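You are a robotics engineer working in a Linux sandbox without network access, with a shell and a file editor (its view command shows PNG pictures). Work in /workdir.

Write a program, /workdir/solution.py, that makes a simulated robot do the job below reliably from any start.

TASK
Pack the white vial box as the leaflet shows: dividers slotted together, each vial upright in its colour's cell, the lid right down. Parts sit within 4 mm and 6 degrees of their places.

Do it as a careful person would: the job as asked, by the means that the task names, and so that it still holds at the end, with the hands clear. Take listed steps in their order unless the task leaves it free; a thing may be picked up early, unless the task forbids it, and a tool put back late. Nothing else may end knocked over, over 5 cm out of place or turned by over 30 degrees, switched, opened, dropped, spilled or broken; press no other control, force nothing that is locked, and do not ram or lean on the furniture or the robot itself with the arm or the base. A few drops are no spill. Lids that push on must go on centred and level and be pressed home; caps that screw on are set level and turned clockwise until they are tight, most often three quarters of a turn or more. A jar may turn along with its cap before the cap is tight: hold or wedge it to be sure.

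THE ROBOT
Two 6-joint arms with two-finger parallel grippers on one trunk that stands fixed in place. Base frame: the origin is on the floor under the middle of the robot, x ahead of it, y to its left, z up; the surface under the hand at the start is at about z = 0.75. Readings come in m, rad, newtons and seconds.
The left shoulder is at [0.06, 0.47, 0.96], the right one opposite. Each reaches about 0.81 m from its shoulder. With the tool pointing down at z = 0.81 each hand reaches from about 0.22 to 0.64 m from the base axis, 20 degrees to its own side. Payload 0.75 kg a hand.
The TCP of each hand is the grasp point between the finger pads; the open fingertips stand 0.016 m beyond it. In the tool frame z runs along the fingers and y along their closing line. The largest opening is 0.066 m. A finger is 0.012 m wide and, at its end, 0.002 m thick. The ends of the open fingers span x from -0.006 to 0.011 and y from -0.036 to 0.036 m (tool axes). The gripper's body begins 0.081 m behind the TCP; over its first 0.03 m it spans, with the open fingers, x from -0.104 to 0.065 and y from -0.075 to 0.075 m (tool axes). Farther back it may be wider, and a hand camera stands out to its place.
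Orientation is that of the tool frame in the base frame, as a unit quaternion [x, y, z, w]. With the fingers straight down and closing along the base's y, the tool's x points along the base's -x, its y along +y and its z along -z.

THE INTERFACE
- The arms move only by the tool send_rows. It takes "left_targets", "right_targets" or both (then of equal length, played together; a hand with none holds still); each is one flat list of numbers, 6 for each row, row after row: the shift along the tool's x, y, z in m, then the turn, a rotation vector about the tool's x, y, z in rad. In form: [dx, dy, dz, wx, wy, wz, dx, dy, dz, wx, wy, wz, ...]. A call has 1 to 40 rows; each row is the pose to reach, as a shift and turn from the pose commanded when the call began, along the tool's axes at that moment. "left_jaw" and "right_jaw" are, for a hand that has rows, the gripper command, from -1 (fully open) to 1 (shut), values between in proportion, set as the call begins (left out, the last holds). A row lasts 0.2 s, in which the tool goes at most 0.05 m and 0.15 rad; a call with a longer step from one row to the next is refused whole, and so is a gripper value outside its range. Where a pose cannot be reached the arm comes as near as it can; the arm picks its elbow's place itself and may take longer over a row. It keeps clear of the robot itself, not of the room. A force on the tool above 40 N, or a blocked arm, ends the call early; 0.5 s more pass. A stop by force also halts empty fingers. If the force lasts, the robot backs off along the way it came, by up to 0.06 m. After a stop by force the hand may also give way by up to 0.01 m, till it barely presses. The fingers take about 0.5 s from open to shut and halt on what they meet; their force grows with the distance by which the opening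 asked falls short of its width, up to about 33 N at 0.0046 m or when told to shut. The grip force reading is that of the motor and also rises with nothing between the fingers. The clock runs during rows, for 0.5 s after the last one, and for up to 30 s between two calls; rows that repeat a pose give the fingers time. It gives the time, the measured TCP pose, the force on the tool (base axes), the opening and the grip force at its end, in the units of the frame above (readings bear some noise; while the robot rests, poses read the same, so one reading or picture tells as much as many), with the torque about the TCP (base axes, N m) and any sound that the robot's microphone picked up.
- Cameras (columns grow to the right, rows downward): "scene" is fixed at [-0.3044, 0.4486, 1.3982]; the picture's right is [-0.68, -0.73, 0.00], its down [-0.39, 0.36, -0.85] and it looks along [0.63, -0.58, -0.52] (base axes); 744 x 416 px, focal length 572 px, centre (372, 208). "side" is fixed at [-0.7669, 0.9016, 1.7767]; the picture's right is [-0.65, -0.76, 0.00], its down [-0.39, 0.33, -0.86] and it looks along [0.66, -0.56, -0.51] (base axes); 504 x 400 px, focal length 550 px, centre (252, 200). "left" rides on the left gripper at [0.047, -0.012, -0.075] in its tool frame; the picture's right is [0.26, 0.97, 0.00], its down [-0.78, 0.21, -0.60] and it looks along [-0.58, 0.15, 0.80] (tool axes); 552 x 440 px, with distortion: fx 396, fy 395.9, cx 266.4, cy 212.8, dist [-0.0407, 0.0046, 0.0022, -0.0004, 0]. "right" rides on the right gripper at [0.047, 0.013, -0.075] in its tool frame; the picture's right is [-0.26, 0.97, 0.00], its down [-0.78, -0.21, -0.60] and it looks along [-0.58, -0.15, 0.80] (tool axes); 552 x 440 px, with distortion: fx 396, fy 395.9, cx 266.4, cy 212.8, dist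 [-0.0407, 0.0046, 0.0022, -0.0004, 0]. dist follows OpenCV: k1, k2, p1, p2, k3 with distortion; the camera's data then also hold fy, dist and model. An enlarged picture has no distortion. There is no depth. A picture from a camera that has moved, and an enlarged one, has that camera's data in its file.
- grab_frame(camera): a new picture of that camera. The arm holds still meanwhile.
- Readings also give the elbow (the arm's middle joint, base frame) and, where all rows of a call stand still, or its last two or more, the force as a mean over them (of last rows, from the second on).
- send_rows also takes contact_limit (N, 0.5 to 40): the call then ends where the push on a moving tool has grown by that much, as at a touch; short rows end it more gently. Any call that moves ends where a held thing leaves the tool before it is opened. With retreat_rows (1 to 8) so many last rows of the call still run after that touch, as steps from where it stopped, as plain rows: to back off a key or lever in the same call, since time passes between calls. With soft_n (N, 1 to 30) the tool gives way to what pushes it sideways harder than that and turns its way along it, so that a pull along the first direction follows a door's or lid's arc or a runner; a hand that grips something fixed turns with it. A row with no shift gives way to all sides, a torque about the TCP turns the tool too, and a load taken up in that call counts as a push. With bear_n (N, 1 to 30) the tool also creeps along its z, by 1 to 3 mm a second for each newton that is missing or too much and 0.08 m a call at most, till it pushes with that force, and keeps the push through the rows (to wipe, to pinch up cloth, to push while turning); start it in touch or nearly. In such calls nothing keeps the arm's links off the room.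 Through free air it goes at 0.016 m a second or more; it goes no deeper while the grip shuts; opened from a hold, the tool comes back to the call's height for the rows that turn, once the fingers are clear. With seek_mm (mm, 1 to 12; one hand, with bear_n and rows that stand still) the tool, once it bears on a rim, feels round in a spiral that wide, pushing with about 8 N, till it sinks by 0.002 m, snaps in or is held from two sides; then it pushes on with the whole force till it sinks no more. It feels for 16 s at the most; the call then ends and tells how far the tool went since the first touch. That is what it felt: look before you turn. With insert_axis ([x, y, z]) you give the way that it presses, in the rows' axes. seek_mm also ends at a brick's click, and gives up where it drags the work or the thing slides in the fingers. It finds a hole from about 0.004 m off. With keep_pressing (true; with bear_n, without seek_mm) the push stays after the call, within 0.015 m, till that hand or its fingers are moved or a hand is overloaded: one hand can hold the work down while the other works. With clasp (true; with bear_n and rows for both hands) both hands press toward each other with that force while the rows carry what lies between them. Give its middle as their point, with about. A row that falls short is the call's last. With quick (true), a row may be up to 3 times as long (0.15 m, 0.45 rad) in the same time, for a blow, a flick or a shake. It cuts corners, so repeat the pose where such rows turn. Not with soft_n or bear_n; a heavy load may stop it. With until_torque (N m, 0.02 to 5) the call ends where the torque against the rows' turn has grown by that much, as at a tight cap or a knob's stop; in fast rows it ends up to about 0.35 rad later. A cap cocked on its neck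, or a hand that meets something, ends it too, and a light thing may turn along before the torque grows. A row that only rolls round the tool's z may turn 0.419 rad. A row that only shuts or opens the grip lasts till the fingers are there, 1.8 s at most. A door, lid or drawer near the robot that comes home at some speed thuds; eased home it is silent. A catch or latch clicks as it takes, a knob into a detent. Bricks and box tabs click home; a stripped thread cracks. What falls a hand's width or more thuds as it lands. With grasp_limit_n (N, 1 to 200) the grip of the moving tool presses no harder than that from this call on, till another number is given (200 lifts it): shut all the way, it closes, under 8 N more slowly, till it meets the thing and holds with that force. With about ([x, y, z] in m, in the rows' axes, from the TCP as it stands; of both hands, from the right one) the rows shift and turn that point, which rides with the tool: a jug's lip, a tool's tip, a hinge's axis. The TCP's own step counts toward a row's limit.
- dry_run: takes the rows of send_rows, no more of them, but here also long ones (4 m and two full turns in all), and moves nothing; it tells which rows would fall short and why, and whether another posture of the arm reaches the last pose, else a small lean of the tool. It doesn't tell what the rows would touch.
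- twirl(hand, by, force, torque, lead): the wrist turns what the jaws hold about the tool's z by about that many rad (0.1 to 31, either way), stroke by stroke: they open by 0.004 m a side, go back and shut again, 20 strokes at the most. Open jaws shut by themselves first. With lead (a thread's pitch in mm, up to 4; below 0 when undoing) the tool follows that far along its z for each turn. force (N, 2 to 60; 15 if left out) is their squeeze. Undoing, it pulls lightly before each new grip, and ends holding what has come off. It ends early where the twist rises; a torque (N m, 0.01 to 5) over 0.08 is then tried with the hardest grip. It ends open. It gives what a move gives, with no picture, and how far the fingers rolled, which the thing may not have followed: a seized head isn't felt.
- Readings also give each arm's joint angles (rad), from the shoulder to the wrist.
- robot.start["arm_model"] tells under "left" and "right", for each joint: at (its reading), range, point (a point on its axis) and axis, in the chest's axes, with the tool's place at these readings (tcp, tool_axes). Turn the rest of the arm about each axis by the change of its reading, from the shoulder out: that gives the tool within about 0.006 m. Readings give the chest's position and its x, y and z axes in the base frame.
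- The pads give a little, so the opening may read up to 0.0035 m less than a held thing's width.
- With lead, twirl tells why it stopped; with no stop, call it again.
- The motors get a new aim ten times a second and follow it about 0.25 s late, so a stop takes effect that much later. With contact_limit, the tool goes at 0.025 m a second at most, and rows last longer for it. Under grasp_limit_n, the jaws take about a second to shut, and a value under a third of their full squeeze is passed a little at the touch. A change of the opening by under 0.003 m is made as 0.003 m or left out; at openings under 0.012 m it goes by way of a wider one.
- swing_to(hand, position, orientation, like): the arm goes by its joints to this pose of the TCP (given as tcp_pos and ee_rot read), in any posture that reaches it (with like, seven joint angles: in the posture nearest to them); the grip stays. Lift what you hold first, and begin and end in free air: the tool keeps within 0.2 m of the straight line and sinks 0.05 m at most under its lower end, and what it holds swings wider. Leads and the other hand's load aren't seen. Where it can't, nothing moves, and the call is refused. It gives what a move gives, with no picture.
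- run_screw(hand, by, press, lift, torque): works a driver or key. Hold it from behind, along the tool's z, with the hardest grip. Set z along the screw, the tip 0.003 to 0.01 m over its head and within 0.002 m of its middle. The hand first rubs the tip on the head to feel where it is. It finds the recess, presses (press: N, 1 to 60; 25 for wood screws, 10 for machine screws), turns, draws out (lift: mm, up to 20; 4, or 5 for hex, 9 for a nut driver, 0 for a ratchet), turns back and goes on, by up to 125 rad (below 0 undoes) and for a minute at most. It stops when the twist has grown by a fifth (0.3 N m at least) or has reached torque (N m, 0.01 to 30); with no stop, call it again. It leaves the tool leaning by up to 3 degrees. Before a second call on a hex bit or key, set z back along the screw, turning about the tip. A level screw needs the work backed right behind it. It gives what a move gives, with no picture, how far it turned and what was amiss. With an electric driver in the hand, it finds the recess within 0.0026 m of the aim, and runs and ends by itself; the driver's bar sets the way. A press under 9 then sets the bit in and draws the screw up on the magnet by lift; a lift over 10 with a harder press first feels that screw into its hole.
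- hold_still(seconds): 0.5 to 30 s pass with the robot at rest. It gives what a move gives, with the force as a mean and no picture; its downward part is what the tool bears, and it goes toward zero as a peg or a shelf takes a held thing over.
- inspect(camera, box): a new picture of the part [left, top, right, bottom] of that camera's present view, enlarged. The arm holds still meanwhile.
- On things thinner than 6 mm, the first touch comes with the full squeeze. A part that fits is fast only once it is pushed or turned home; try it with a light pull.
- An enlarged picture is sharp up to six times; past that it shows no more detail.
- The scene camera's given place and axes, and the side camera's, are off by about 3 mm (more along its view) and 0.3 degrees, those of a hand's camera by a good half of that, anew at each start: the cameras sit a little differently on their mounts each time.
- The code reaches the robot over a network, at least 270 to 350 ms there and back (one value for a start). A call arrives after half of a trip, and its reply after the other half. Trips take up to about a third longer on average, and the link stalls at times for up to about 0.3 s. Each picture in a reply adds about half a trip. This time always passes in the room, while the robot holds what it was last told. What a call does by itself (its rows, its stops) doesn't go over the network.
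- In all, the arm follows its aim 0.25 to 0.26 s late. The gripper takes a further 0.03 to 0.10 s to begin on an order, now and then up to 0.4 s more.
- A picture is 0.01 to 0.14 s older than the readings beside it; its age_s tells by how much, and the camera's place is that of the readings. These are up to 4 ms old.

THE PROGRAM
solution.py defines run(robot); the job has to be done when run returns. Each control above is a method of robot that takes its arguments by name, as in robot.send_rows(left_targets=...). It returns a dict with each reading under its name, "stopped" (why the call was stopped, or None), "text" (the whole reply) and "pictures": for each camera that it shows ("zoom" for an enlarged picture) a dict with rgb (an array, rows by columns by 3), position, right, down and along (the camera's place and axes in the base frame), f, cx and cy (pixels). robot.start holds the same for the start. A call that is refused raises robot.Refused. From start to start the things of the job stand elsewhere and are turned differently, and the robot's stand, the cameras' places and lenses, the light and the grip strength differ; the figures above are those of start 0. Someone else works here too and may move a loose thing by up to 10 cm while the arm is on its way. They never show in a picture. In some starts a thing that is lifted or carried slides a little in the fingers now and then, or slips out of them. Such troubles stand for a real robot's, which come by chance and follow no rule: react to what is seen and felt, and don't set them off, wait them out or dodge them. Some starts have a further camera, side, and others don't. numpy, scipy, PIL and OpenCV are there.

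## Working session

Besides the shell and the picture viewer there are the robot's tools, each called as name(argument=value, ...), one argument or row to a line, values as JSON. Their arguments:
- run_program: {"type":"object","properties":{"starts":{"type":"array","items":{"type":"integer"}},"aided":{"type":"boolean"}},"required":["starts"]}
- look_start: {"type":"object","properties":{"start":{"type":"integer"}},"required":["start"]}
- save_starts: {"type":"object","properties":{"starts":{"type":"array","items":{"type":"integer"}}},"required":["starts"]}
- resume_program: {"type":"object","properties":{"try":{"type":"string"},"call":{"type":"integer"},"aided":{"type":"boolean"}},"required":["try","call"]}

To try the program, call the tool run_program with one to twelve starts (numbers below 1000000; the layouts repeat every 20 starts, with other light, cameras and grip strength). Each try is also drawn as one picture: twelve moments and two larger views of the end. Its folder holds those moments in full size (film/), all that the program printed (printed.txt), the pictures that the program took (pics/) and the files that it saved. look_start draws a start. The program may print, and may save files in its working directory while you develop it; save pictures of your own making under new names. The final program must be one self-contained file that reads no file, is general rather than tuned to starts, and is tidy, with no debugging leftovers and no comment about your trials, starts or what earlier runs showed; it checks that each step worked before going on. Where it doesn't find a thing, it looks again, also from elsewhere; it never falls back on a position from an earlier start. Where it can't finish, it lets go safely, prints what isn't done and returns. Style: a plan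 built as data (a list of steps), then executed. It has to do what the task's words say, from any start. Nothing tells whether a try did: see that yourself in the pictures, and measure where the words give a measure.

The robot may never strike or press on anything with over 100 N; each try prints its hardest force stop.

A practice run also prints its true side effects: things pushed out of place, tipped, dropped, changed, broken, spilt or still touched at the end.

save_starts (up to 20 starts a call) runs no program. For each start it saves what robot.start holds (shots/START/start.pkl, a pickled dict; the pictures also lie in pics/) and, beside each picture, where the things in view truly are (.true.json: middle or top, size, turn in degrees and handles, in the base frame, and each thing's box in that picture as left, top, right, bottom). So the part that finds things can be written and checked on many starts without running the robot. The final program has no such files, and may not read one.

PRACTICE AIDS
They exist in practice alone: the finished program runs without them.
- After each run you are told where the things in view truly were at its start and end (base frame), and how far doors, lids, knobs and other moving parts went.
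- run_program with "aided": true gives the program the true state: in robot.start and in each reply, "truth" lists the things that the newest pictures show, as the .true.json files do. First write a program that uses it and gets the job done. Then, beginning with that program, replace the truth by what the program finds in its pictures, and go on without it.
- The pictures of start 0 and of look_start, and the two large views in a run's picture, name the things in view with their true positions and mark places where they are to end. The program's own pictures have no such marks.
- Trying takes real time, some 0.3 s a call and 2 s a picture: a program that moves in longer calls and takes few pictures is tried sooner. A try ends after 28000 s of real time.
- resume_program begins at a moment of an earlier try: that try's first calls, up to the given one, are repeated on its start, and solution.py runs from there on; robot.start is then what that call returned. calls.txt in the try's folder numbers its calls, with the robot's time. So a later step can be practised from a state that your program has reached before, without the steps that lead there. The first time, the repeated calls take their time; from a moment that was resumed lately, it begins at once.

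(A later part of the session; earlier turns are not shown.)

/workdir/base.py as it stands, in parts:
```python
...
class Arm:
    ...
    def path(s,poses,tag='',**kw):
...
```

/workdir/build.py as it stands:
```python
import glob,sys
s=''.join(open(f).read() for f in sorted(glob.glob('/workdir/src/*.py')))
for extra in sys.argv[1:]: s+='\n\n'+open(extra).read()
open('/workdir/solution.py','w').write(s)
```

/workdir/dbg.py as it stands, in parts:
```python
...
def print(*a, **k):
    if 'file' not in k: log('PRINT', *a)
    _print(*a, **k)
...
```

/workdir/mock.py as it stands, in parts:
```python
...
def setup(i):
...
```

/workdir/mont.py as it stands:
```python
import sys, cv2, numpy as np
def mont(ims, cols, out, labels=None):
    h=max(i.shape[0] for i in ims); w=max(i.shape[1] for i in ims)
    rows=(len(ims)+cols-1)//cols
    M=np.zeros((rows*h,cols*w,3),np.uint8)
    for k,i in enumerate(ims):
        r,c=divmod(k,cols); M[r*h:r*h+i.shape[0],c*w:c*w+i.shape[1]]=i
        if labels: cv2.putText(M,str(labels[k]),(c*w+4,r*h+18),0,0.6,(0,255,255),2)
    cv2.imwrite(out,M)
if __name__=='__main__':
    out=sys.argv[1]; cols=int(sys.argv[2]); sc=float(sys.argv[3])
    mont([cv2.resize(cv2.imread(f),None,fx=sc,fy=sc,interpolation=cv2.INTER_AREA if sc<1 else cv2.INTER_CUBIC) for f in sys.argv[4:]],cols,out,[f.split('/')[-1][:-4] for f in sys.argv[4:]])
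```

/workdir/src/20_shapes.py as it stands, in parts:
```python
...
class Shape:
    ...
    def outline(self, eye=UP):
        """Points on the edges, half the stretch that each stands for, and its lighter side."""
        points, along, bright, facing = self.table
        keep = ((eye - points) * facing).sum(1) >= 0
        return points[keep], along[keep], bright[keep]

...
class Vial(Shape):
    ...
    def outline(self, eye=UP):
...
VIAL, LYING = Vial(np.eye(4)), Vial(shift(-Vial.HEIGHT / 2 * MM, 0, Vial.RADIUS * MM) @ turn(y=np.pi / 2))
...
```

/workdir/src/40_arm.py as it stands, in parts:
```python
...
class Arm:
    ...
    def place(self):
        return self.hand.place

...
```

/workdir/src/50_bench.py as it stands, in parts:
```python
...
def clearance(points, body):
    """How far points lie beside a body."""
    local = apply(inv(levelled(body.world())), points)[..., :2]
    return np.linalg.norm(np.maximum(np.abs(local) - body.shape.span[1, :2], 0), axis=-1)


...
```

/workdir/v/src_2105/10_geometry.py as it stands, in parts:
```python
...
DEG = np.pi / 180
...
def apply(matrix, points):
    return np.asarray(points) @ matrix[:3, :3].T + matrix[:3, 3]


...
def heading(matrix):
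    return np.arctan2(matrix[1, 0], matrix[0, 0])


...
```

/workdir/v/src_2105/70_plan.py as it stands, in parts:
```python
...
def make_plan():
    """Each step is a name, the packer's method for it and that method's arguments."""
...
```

```bash
cd /workdir && cat src/35_finding.py src/45_calibration.py
```

```text
# ---------------------------------------------------------------- first guesses at where things are

HUES = {"red": 0, "yellow": 48, "green": 135, "blue": 220}
LYING_DOUBT = spread(4, 1, (0, 1), 4)


def on_bench(points):
    return (points[..., 0] > 0.17) & (points[..., 0] < 0.62) & (np.abs(points[..., 1]) < 0.6)


def hue_of(colour):
    red, green, blue = np.moveaxis(np.asarray(colour), -1, 0)
    return np.arctan2(np.sqrt(3) * (green - blue), 2 * red - green - blue)


def saturation(colour):
    return (colour.max(-1) - colour.min(-1)) / (colour.max(-1) + 0.12)


def colour_name(colour):
    return min(HUES, key=lambda name: abs(wrap(hue_of(colour) - HUES[name] * DEG)))


def grid_points(frame, pitch, count):
    line = (np.arange(count) - (count - 1) / 2) * pitch
    return apply(frame, np.stack([*np.meshgrid(line, line), np.zeros((count, count))], -1))


def peaks(score, floor, apart):
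    """Rows and columns of the local maxima above a floor."""
    return zip(*np.nonzero((score > floor) & (score >= cv2.dilate(score, np.ones((apart, apart), np.uint8)))))


def sides(view, frame, pitch, size, half):
    """For each point of the frame's plane, how well the sides of a rectangle about it lie on clean edges."""
    tone, clear = (view.flatten(image, frame, pitch, size) for image in (view.tone, view.clear))
    slopes = [cv2.Sobel(tone, -1, 1 - axis, axis, ksize=1) for axis in (0, 1)]
    total, reach = 0, [round(length * MM / pitch) for length in half]
    for axis, stretch in ((0, np.array((0, 1))), (1, np.array((1, 0)))):
        power = cv2.transform(cv2.blur(slopes[axis], 1 + 8 * stretch) ** 2, np.ones((1, 3)) / 3)
        clutter = cv2.transform(cv2.blur(slopes[1 - axis] ** 2, 1 + 8 * stretch), np.ones((1, 3)) / 3)
        strength = np.where(clear > 0.99, power / (power + 6 * clutter + 0.05 ** 2), 0.2).astype(np.float32)
        strength = cv2.dilate(strength, np.ones(1 + 2 * stretch, np.uint8))
        side = np.sqrt(cv2.blur(strength, 1 + 2 * reach[1 - axis] * stretch).clip(0))
        total = total + np.roll(side, reach[axis], 1 - axis) + np.roll(side, -reach[axis], 1 - axis)
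    total[:reach[1]] = total[-reach[1]:] = total[:, :reach[0]] = total[:, -reach[0]:] = 0
    return total


def rectangles(view, shape, count, near=None):
    """Upright poses of the shape at which its level rectangles best meet the picture's edges."""
    pitch, size, yaws = 2 * MM, 280, np.arange(0, 180, 4) * DEG
    middle = view.on_plane(view.size * (0.5, 0.33), TABLE)
    if near is not None:
        size, yaws, middle = max(shape.HALF) + 60, heading(near) + np.arange(-9, 10, 3) * DEG, near[:3, 3]
    found = []
    for yaw in yaws:
        frame = shift(*middle[:2], TABLE) @ turn(z=yaw)
        score = sum(sides(view, frame @ shift(z=z * MM), pitch, size, half) for *half, z in shape.FRAMES)
        for row, column in peaks(score, score.max() * 0.8, 9):
            found.append((score[row, column], frame @ shift(*(np.array([column, row]) - (size - 1) / 2) * pitch)))
    places = [place for _, place in sorted(found, key=lambda item: -item[0]) if on_bench(place[:3, 3])]
    return distinct(places)[:count]


def distinct(places):
    kept = []
    for place in places[:200]:
        if not any(np.linalg.norm((place - other)[:2, 3]) < 8 * MM
                   and abs(wrap(heading(place) - heading(other), np.pi)) < 9 * DEG for other in kept):
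            kept.append(place)
    return kept


def caps(view, height=TABLE + 0.08):
    """The colour and place of each cap that shows: a coloured ring round a white disc."""
    pitch, size = 1 * MM, 700
    frame = shift(*view.on_plane(view.size * (0.5, 0.33), height))
    colour = view.flatten(view.colour * view.clear[..., None], frame, pitch, size)
    vivid = cv2.GaussianBlur(saturation(colour), (0, 0), 1)
    around = np.rint([(7 * np.sin(angle), 7 * np.cos(angle)) for angle in np.arange(10) * np.pi / 5]).astype(int)
    score = np.min([np.roll(vivid, offset, (0, 1)) for offset in around], 0) - vivid
    points = grid_points(frame, pitch, size)
    score = cv2.GaussianBlur(score, (0, 0), 1) * on_bench(points) * (colour.min(2) > 0.45)
    return [(colour_name(colour[tuple((at + around).T % size)].mean(0)), points[at])
            for at in peaks(score, 0.1, 15)]


def lying_vials(view, height):
    """The colour and pose of each vial that seems to lie at a height: a label and a cap between dark glass."""
    pitch, size, found = 2 * MM, 350, []
    frame = shift(*view.on_plane(view.size * (0.5, 0.33), height + Vial.RADIUS * MM))
    colour = view.flatten(view.colour * view.clear[..., None], frame, pitch, size)
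    points, vivid = grid_points(frame, pitch, size), np.ptp(colour, axis=2) > 0.19
    glass = ~vivid & (colour.max(2) < 0.55) & colour.any(2)
    for name, hue in HUES.items():
        own = vivid & (np.abs(wrap(hue_of(colour) - hue * DEG)) < 24 * DEG)
        parts = ((own, (-15, -8, 0, 7, 13), (-6, 0, 6)), (glass, (-35, -30, -24, 21, 24), (-6, 6)),
                 (own, (35,), (-4, 0, 4)), (~own, (-12, 0, 12), (-18, 18)))
        at = np.argwhere(own & on_bench(points))
        for yaw in np.arange(0, 360, 8) * DEG if len(at) else ():
            shares = []
            for image, xs, ys in parts:
                steps = apply(turn(z=yaw), list(itertools.product(xs, ys, [0])))[:, 1::-1] * MM / pitch
                shares.append(image[tuple((at[:, None] + np.rint(steps).astype(int)).T % size)].mean(0))
            score = shares[0] * np.prod(0.3 + 0.7 * np.array(shares[1:]), axis=0)
            found += [(score[k], name, shift(*points[tuple(at[k])][:2], height) @ turn(z=yaw))
                      for k in np.flatnonzero(score > 0.45)]
    kept = []
    for _, name, place in sorted(found, key=lambda item: -item[0]):
        if all(np.linalg.norm((place - other)[:3, 3]) > 20 * MM for _, other in kept):
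            kept.append((name, place))
    return kept


def colours_at(view, body, points):
    """The colours that the view shows at those of a body's points that the fingers leave free."""
    pixels = view.pixels(apply(body.world(), points))[None]
    return view.sample(view.colour, pixels)[view.sample(view.clear, pixels) * view.inside(pixels) > 0.99]


def label_showing(views, box, side=-1):
    """How much of the orange label the views show on one long side of the box; 1 for a whole one."""
    points = np.array(list(itertools.product(range(-36, 37, 8), (31 * side,), (9, 17, 25)))) * MM
    colours = [colours_at(view, box, points) for view in views
               if apply(inv(box.world()), view.world()[:3, 3])[1] * side > 0.05]
    orange = [(np.abs(hue_of(seen) - 24 * DEG) < 14 * DEG) & (saturation(seen) > 0.4) for seen in colours]
    return sum(part.sum() for part in orange) / len(points)


def print_showing(views, lid):
    """In what share of the views that show it the lid's top is blank at its margin and printed in the middle."""
    margin = np.array([(x, y, LID.TOP) for x in range(-52, 53, 8) for y in (-25, 25)]) * MM
    middle = np.array([(x, y, LID.TOP) for x in range(-34, 35, 1) for y in range(-12, 13, 2)]) * MM
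    votes = []
    for view in views:
        blank, inked = (colours_at(view, lid, points).mean(1) for points in (margin, middle))
        if len(blank) > len(margin) / 2 and len(inked):
            white = np.median(blank)
            votes.append(white > 0.6 and np.percentile(blank, 8) > 0.88 * white
                         and np.percentile(inked, 3) < 0.9 * np.median(inked) and np.median(inked) > 0.9 * white)
    return sum(votes) / max(len(votes), 1)


def matches(shape, view, doubt, count=3, near=None):
    """Bodies of that shape fitted to a view from the likely places; with near, only from those about there."""
    bodies = [Body(shape, guess) for guess in rectangles(view, shape, count, near)]
    for body in bodies:
        fit([view], {body: doubt}, tries=32)
    return bodies


def stands(view):
    """Stands fitted to a view from the poses that put the most caps over holes, each with that count."""
    points = np.array([point for _, point in caps(view)]).reshape(-1, 3)
    guesses = {}
    for (a, b), hole in itertools.product(itertools.combinations(points, 2), STAND.HOLES):
        if abs(np.linalg.norm(b - a) - 0.05) < 0.006:
            place = shift(*a[:2], TABLE) @ turn(z=np.arctan2(*(b - a)[1::-1])) @ shift(*-hole)
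            misses = np.linalg.norm(apply(inv(place), points)[:, None, :2] - STAND.HOLES, axis=2).min(1)
            guesses[tuple(np.rint(place[:2, 3] / 0.01))] = (np.clip(1.5 - misses / 0.01, 0, 1).sum(), place)
    found = [(Body(STAND, place), count) for count, place in sorted(guesses.values(), key=lambda g: -g[0])[:4]]
    for body, _ in found:
        fit([view], {body: spread(4, 10, 3, 3)}, tries=32)
    return found


class Calibration:
    """Works out the arms' joint offsets from views of level things that stay where they are."""

    DOUBT = np.array([15, 8, 8, 45, 20, 25, 4, 4, 4]) / 1000    # rad: six joints, then the camera's turn

    def __init__(self, arms):
        self.arms, self.sightings = list(arms), {}
        self.found = np.zeros((len(self.arms), 9))

    def add(self, view, landmark):
        """Takes up a view in which the landmark may lie some centimetres from where it is expected."""
        guesses = matches(landmark.shape, view, spread(4, 10, 3, 3), 2, landmark.place)
        if guesses and self.sight(view, landmark, max(guesses, key=evidence).place):
            self.solve()

    def sight(self, view, landmark, guess):
        body = Body(landmark.shape, guess)
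        fit([view], {body: spread(2, 3, 1, 1)}, tries=32)
        if body.hits.sum() > 0.5 * body.samples.sum() > 25:
            root = np.linalg.inv(np.linalg.cholesky(body.variance + spread(0.2, 0.2, 0.05, 0.05) ** 2))
            self.sightings[view] = landmark, inv(view.world()) @ body.place, root
        return view in self.sightings

    def polish(self):
        """Fits each view again from where the landmark now should be, and drops those that disagree."""
        for view, (landmark, _, _) in list(self.sightings.items()):
            self.sight(view, landmark, landmark.place)
        while self.sightings and max((misses := self.solve()).values()) > 2.5:
            del self.sightings[max(misses, key=misses.get)]

    def turn_round(self, landmark):
        """Gives a landmark that looks the same from both ends the opposite heading."""
        landmark.place = landmark.place @ turn(z=np.pi)
        for view, (mark, seen, root) in self.sightings.items():
            if mark is landmark:
                self.sightings[view] = mark, seen @ turn(z=np.pi), root * (-1, -1, 1, -1, -1, 1)

    def count(self, arm, landmark):
        return sum(view.arm is arm and sighting[0] is landmark for view, sighting in self.sightings.items())

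    def solve(self):
        """Updates the arms and the landmarks, and tells how badly each view still fits."""
        landmarks = list(dict.fromkeys(sighting[0] for sighting in self.sightings.values()))

        def misses(guess):
            self.found = guess[:self.found.size].reshape(self.found.shape)
            for arm, found in zip(self.arms, self.found * self.DOUBT):
                arm.offset, arm.mount = found[:6], turn(*found[6:]) @ arm.plain_mount
            for landmark, (x, y, yaw) in zip(landmarks, guess[self.found.size:].reshape(-1, 3)):
                landmark.place = shift(x, y, TABLE) @ turn(z=yaw)
            return np.concatenate([self.found.ravel()] + [
                root @ to_step(inv(view.arm.rebase(view).world() @ seen) @ landmark.place)
                for view, (landmark, seen, root) in self.sightings.items()])

        first = np.r_[self.found.ravel(), np.ravel([(*mark.place[:2, 3], heading(mark.place)) for mark in landmarks])]
        left = misses(least_squares(misses, first, x_scale="jac", max_nfev=15).x)[self.found.size:]
        for arm in self.arms:
            arm.locate(arm.read, arm.joints)
        return dict(zip(self.sightings, np.sqrt((left.reshape(-1, 6) ** 2).mean(1))))
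```

```bash
cd /workdir && cat par.sh; nproc; (for i in 0 1 2 3; do python3 mock.py $((i*5)) $((i*5+1)) $((i*5+2)) $((i*5+3)) $((i*5+4)) > /tmp/m$i.txt 2>&1 & done; wait); cat /tmp/m[0-3].txt | cut -c1-60,150-400; python3 build.py; python3 - <<'EOF'
import ast,re
s=open('/workdir/solution.py').read(); t=ast.parse(s)
names=[n.name for n in ast.walk(t) if isinstance(n,(ast.FunctionDef,ast.ClassDef))]
print([n for n in set(names) if len(re.findall(r'\b'+n+r'\b',s))<2], len(s.splitlines()), 'open(' in s, 'pickle' in s)
EOF
cp solution.py v/solution_clean_2210.py; cp -r src v/src_2210
```

```text
export OPENBLAS_NUM_THREADS=1; (python3 $1 0 1 2 3 4 5 6 7 8 9 > v/o1.txt 2>&1 &  python3 $1 10 11 12 13 14 15 16 17 18 19 > v/o2.txt 2>&1; wait); cat v/o1.txt v/o2.txt
2
0 53s 450 box [-6. -6.]  r0 r0 r0 r0 l0>r0 l0>r0 l0>r0 l0>r0
1 62s 451 box [-7. -5.]  r0 r0 r0 r0 l0>r0 l0>r0 l0>r0 l0>r0
2 52s 429 box [-7. -5.]  r0 r0 r0 r0 l0>r0 l0>r0 r0 l0>r0 r0
3 57s 460 box [-50. -32.] r0 r0 r0 r0 r0 l0>r0 l0>r0 r0 l0>r  
4 62s 481 box [-41. -19.] r0 r0 r0 r0 r0 l0>r0 l0>r0 r12>r0  {}  
5 56s 445 box [-8. -3.]  r0 r0 r0 r0 r12>r0 l0>r0 r0 l0>r0 r
6 74s 501 box [-17. -15.] r0 r0 r0 r0 r0 l0>r0 l0>r0 l0>r0 l>r0  {}  
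7 59s 481 box [-18. -34.] r0 r0 r0 r0 r0 l0>r0 l0>r0 l0>r0 l {}  
8 57s 426 box [-8. -3.]  r0 r0 r0 r0 r12>r0 l0>r0>(see 19) r {}  
9 48s 463 box [-31.  -8.] r0 r0 r0 r0 r0 l0>r0 l0>r0 l0>r0 l 
10 49s 483 box [-91. -49.] r0 r0 r0 r0 r0 l0>r0 l0>r0 l0>r0  {}  
11 71s 505 box [-180.  -41.] r24 r0 r0 r0 r0 l0>r0 l0>r0 l0>r24>r0  {}  
12 54s 463 box [-59. -42.] r0 r0 r0 r0 r0 l0>r0 l0>r0 l0>r0   
13 56s 462 box [-38. -24.] r0 r0 r0 r0 r0 l0>r0 l0>r0 l0>r0   
14 55s 450 box [-9. -3.]  r0 r0 r0 r0 l0>r0 l0>r0 l0>r0 l0>r
15 55s 467 box [-5. -6.]  r0 r0 r0 r0 l0>r0 l0>r0 l0>r0 r12>}  
16 57s 461 box [-67. -35.] r0 r0 r0 r0 r0 l0>r0 l0>r0 l0>r0   
17 58s 484 box [-58. -53.] r0 r0 r0 r0 r0 l0>r0 l0>r0 l0>r0  {}  
18 61s 449 box [-9. -2.]  r0 r0 r0 r0 l0>r0 l0>r0 r12>r0 l0>
19 70s 491 box [-8. -4.]  r0 r0 r0 r0 l0>r0 l0>r0 l0>r0 l0>r(see 15)  {('LOAD', 'green vial', 'box', 'pick'): -3.1, ('LOAD', 'green vial', 'divider', 'pick'): -0.7, ('LOAD', 'green vial', 'yellow vial', 'pick'): 0.7, ('LOAD', 'green vial', 'box', 'rise'): -3.1, ('LOAD', 'green vial', 'divider', 'rise'): -0.2, 
['__str__', 'run'] 1987 False False
```

```bash
cd /workdir && cmp solution.py v/solution_clean_2210.py && echo same; cat /tmp/m3.txt | tail -1; grep -c "FAIL" /tmp/m[0-3].txt; cat /tmp/m[0-3].txt | grep -v "{}" | cut -c1-40; diff -r src v/src_2105 | grep -c '^[<>]'; cat dev.py | head -20
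```

```text
same
19 70s 491 box [-8. -4.]  r0 r0 r0 r0 l0>r0 l0>r0 l0>r0 l0>r0 r0>r45>r0 l0>r0 l0>r0 l0>r0 eye [  0. -60. 220.] lean 20 [24, 11, 11] box [218  19] r0>(see 15)  {('LOAD', 'green vial', 'box', 'pick'): -3.1, ('LOAD', 'green vial', 'divider', 'pick'): -0.7, ('LOAD', 'green vial', 'yellow vial', 'pick'): 0.7, ('LOAD', 'green vial', 'box', 'rise'): -3.1, ('LOAD', 'green vial', 'divider', 'rise'): -0.2, ('LOAD', 'green vial', 'yellow vial', 'rise'): 0.7}  
/tmp/m0.txt:0
/tmp/m1.txt:0
/tmp/m2.txt:0
/tmp/m3.txt:0
19 70s 491 box [-8. -4.]  r0 r0 r0 r0 l0
82
import glob,json,cv2,numpy as np,sys,os
np.set_printoptions(precision=2,suppress=True,linewidth=200)
def load_src(upto='99'):
    g={}
    for f in sorted(glob.glob('/workdir/src/*.py')):
        if os.path.basename(f)[:2]<=upto: exec(compile(open(f).read(),f,'exec'),g)
    return g
G=load_src(); globals().update({k:v for k,v in G.items() if not k.startswith('__')})
from mont import mont
def pic(path):
    c=json.load(open(path[:-4]+'.json')); c['rgb']=cv2.imread(path)[...,::-1].copy(); return c
def campose(c): return pose(c['position'],square_up(np.array([c['right'],c['down'],c['along']]).T))
def draw(view,probes,sc=1):
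    im=cv2.resize(np.clip(view.rgb[...,::-1]*1.0*150/np.percentile(view.rgb,80),0,255).astype(np.uint8),None,fx=sc,fy=sc,interpolation=cv2.INTER_CUBIC)
    for p in probes:
        if p.view is not view: continue
        for u,h in zip(p.pixels,p.hits):
            u=((u+.5)*sc-.5)*16
            cv2.circle(im,(int(u[0]),int(u[1])),20,(0,255,0) if h>.4 else (0,0,255),-1,cv2.LINE_AA,4)
    return im
```

```bash
cd /workdir && timeout 300 python3 mock.py -v 19 2>&1 | cut -c1-200 | tail -40
```

```text
draw the box near
long divider
   grasp right the divider [ 308. -313.  755.] lean 0 q [0.66 0.22 2.22 0.   0.7  2.31]
short divider 1
   grasp right the divider [ 247. -262.  755.] lean 0 q [0.86 0.16 2.33 0.   0.65 2.52]
short divider 2
   grasp right the divider [ 242. -327.  755.] lean 0 q [0.7  0.03 2.51 0.   0.59 2.35]
short divider 3
   grasp right the divider [ 236. -393.  755.] lean 0 q [ 0.46 -0.07  2.65  0.    0.56  2.11]
red vial 1
   grasp left the red vial [308. 115. 754.] lean 0 q [0.95 0.45 1.7  0.   0.99 0.95]
   grasp right the red vial [256. -12. 750.] lean 0 q [1.16 0.66 1.36 0.   1.13 0.46]
red vial 2
   grasp left the red vial [372. 165. 754.] lean 0 q [0.77 0.46 1.68 0.   0.99 0.77]
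   grasp right the red vial [256. -12. 750.] lean 0 q [1.16 0.65 1.37 0.   1.12 1.51]
yellow vial 1
   grasp left the yellow vial [308. 215. 754.] lean 0 q [0.79 0.25 2.04 0.   0.85 0.79]
   grasp right the yellow vial [256. -12. 750.] lean 0 q [1.16 0.65 1.37 0.   1.12 1.51]
yellow vial 2
   grasp left the yellow vial [372.  65. 754.] lean 0 q [0.91 0.69 1.28 0.   1.17 0.91]
   grasp right the yellow vial [256. -12. 750.] lean 0 q [1.16 0.65 1.37 0.   1.13 1.16]
green vial 1
   grasp right the green vial [301. -94. 750.] lean 0 q [1.02 0.6  1.71 0.   0.83 0.88]
   grasp right the green vial [ 280. -156.  750.] lean 45 q [ 0.63  0.47  2.39  1.91  0.65 -2.76]
   grasp right the green vial [268. -60. 750.] lean 0 q [1.09 0.53 1.58 0.   1.03 1.09]
green vial 2
   grasp left the green vial [345. 252. 750.] lean 0 q [0.65 0.27 2.03 0.   0.84 0.65]
   grasp right the green vial [256. -12. 750.] lean 0 q [1.16 0.65 1.37 0.   1.12 1.51]
blue vial 1
   grasp left the blue vial [372. 115. 754.] lean 0 q [0.85 0.57 1.5  0.   1.08 0.5 ]
   grasp right the blue vial [256. -12. 750.] lean 0 q [1.16 0.65 1.37 0.   1.12 1.51]
blue vial 2
   grasp left the blue vial [308. 165. 754.] lean 0 q [0.88 0.35 1.88 0.   0.91 0.53]
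   grasp right the blue vial [256. -12. 750.] lean 0 q [1.16 0.65 1.37 0.   1.12 1.51]
dividers square
lid
   grasp right the lid [ 426. -298.  755.] lean 0 q [ 0.45  0.44  1.86 -0.    0.84 -1.25]
hands clear
19 38s 491 box [-8. -4.]  r0 r0 r0 r0 l0>r0 l0>r0 l0>r0 l0>r0 r0>r45>r0 l0>r0 l0>r0 l0>r0 eye [  0. -60. 220.] lean 20 [24, 11, 11] box [218  19] r0>(see 15)  {('LOAD', 'green vial', 'box', 'pick'): -
```

```bash
cd /workdir && cat > /tmp/t19.py <<'EOF'
import sys; sys.path.insert(0,'/workdir'); sys.argv=['x']
from mock import *
r,P=setup(19)
pk=P.pick
def pick(arm,body,tools=None):
    n=dict(r.worst); pk(arm,body,tools)
    if body.colour=='green': print('pick',body.shape is LYING,(body.home[1][:3,3]*1000).round(),round(heading(body.home[1])/DEG),'box',(P.box.place[:3,3]*1000).round(),round(heading(P.box.place)/DEG),'clear',clearance(apply(body.home[1],body.shape.outline()[0]),P.box).min()*1000,{k:v for k,v in r.worst.items() if k not in n})
P.pick=pick
for name,action,args in make_plan()[5:]:
    r.step=name; r.log=[]; action(P,*args)
    if name=='green vial 1': break
EOF
python3 /tmp/t19.py; grep -n "green" runs/043_start12259/printed.txt; cat shots/19/pics/*scene.true.json 2>/dev/null | head -0; ls shots/19 shots/19/pics 2>/dev/null | head
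```

```text
pick True [301. -94. 750.] 8 box [ 367. -101.  750.] -80 clear 0.0 {('LOAD', 'green vial', 'box', 'pick'): np.float64(-3.1070877405980566), ('LOAD', 'green vial', 'divider', 'pick'): np.float64(-0.6866166425392694), ('LOAD', 'green vial', 'yellow vial', 'pick'): np.float64(0.6518165717055782), ('LOAD', 'green vial', 'box', 'rise'): np.float64(-3.107049377722125), ('LOAD', 'green vial', 'divider', 'rise'): np.float64(-0.22680724746061004), ('LOAD', 'green vial', 'yellow vial', 'rise'): np.float64(0.6518224510716277)}
pick True [ 280. -156.  750.] -90 box [ 367. -101.  750.] -80 clear 47.313538746781944 {}
pick False [268. -60. 750.] 0 box [ 367. -101.  750.] -80 clear 48.74411572255491 {}
shots/19:
pics
start.pkl

shots/19/pics:
000_left.json
000_left.png
000_left.true.json
000_right.json
000_right.png
```

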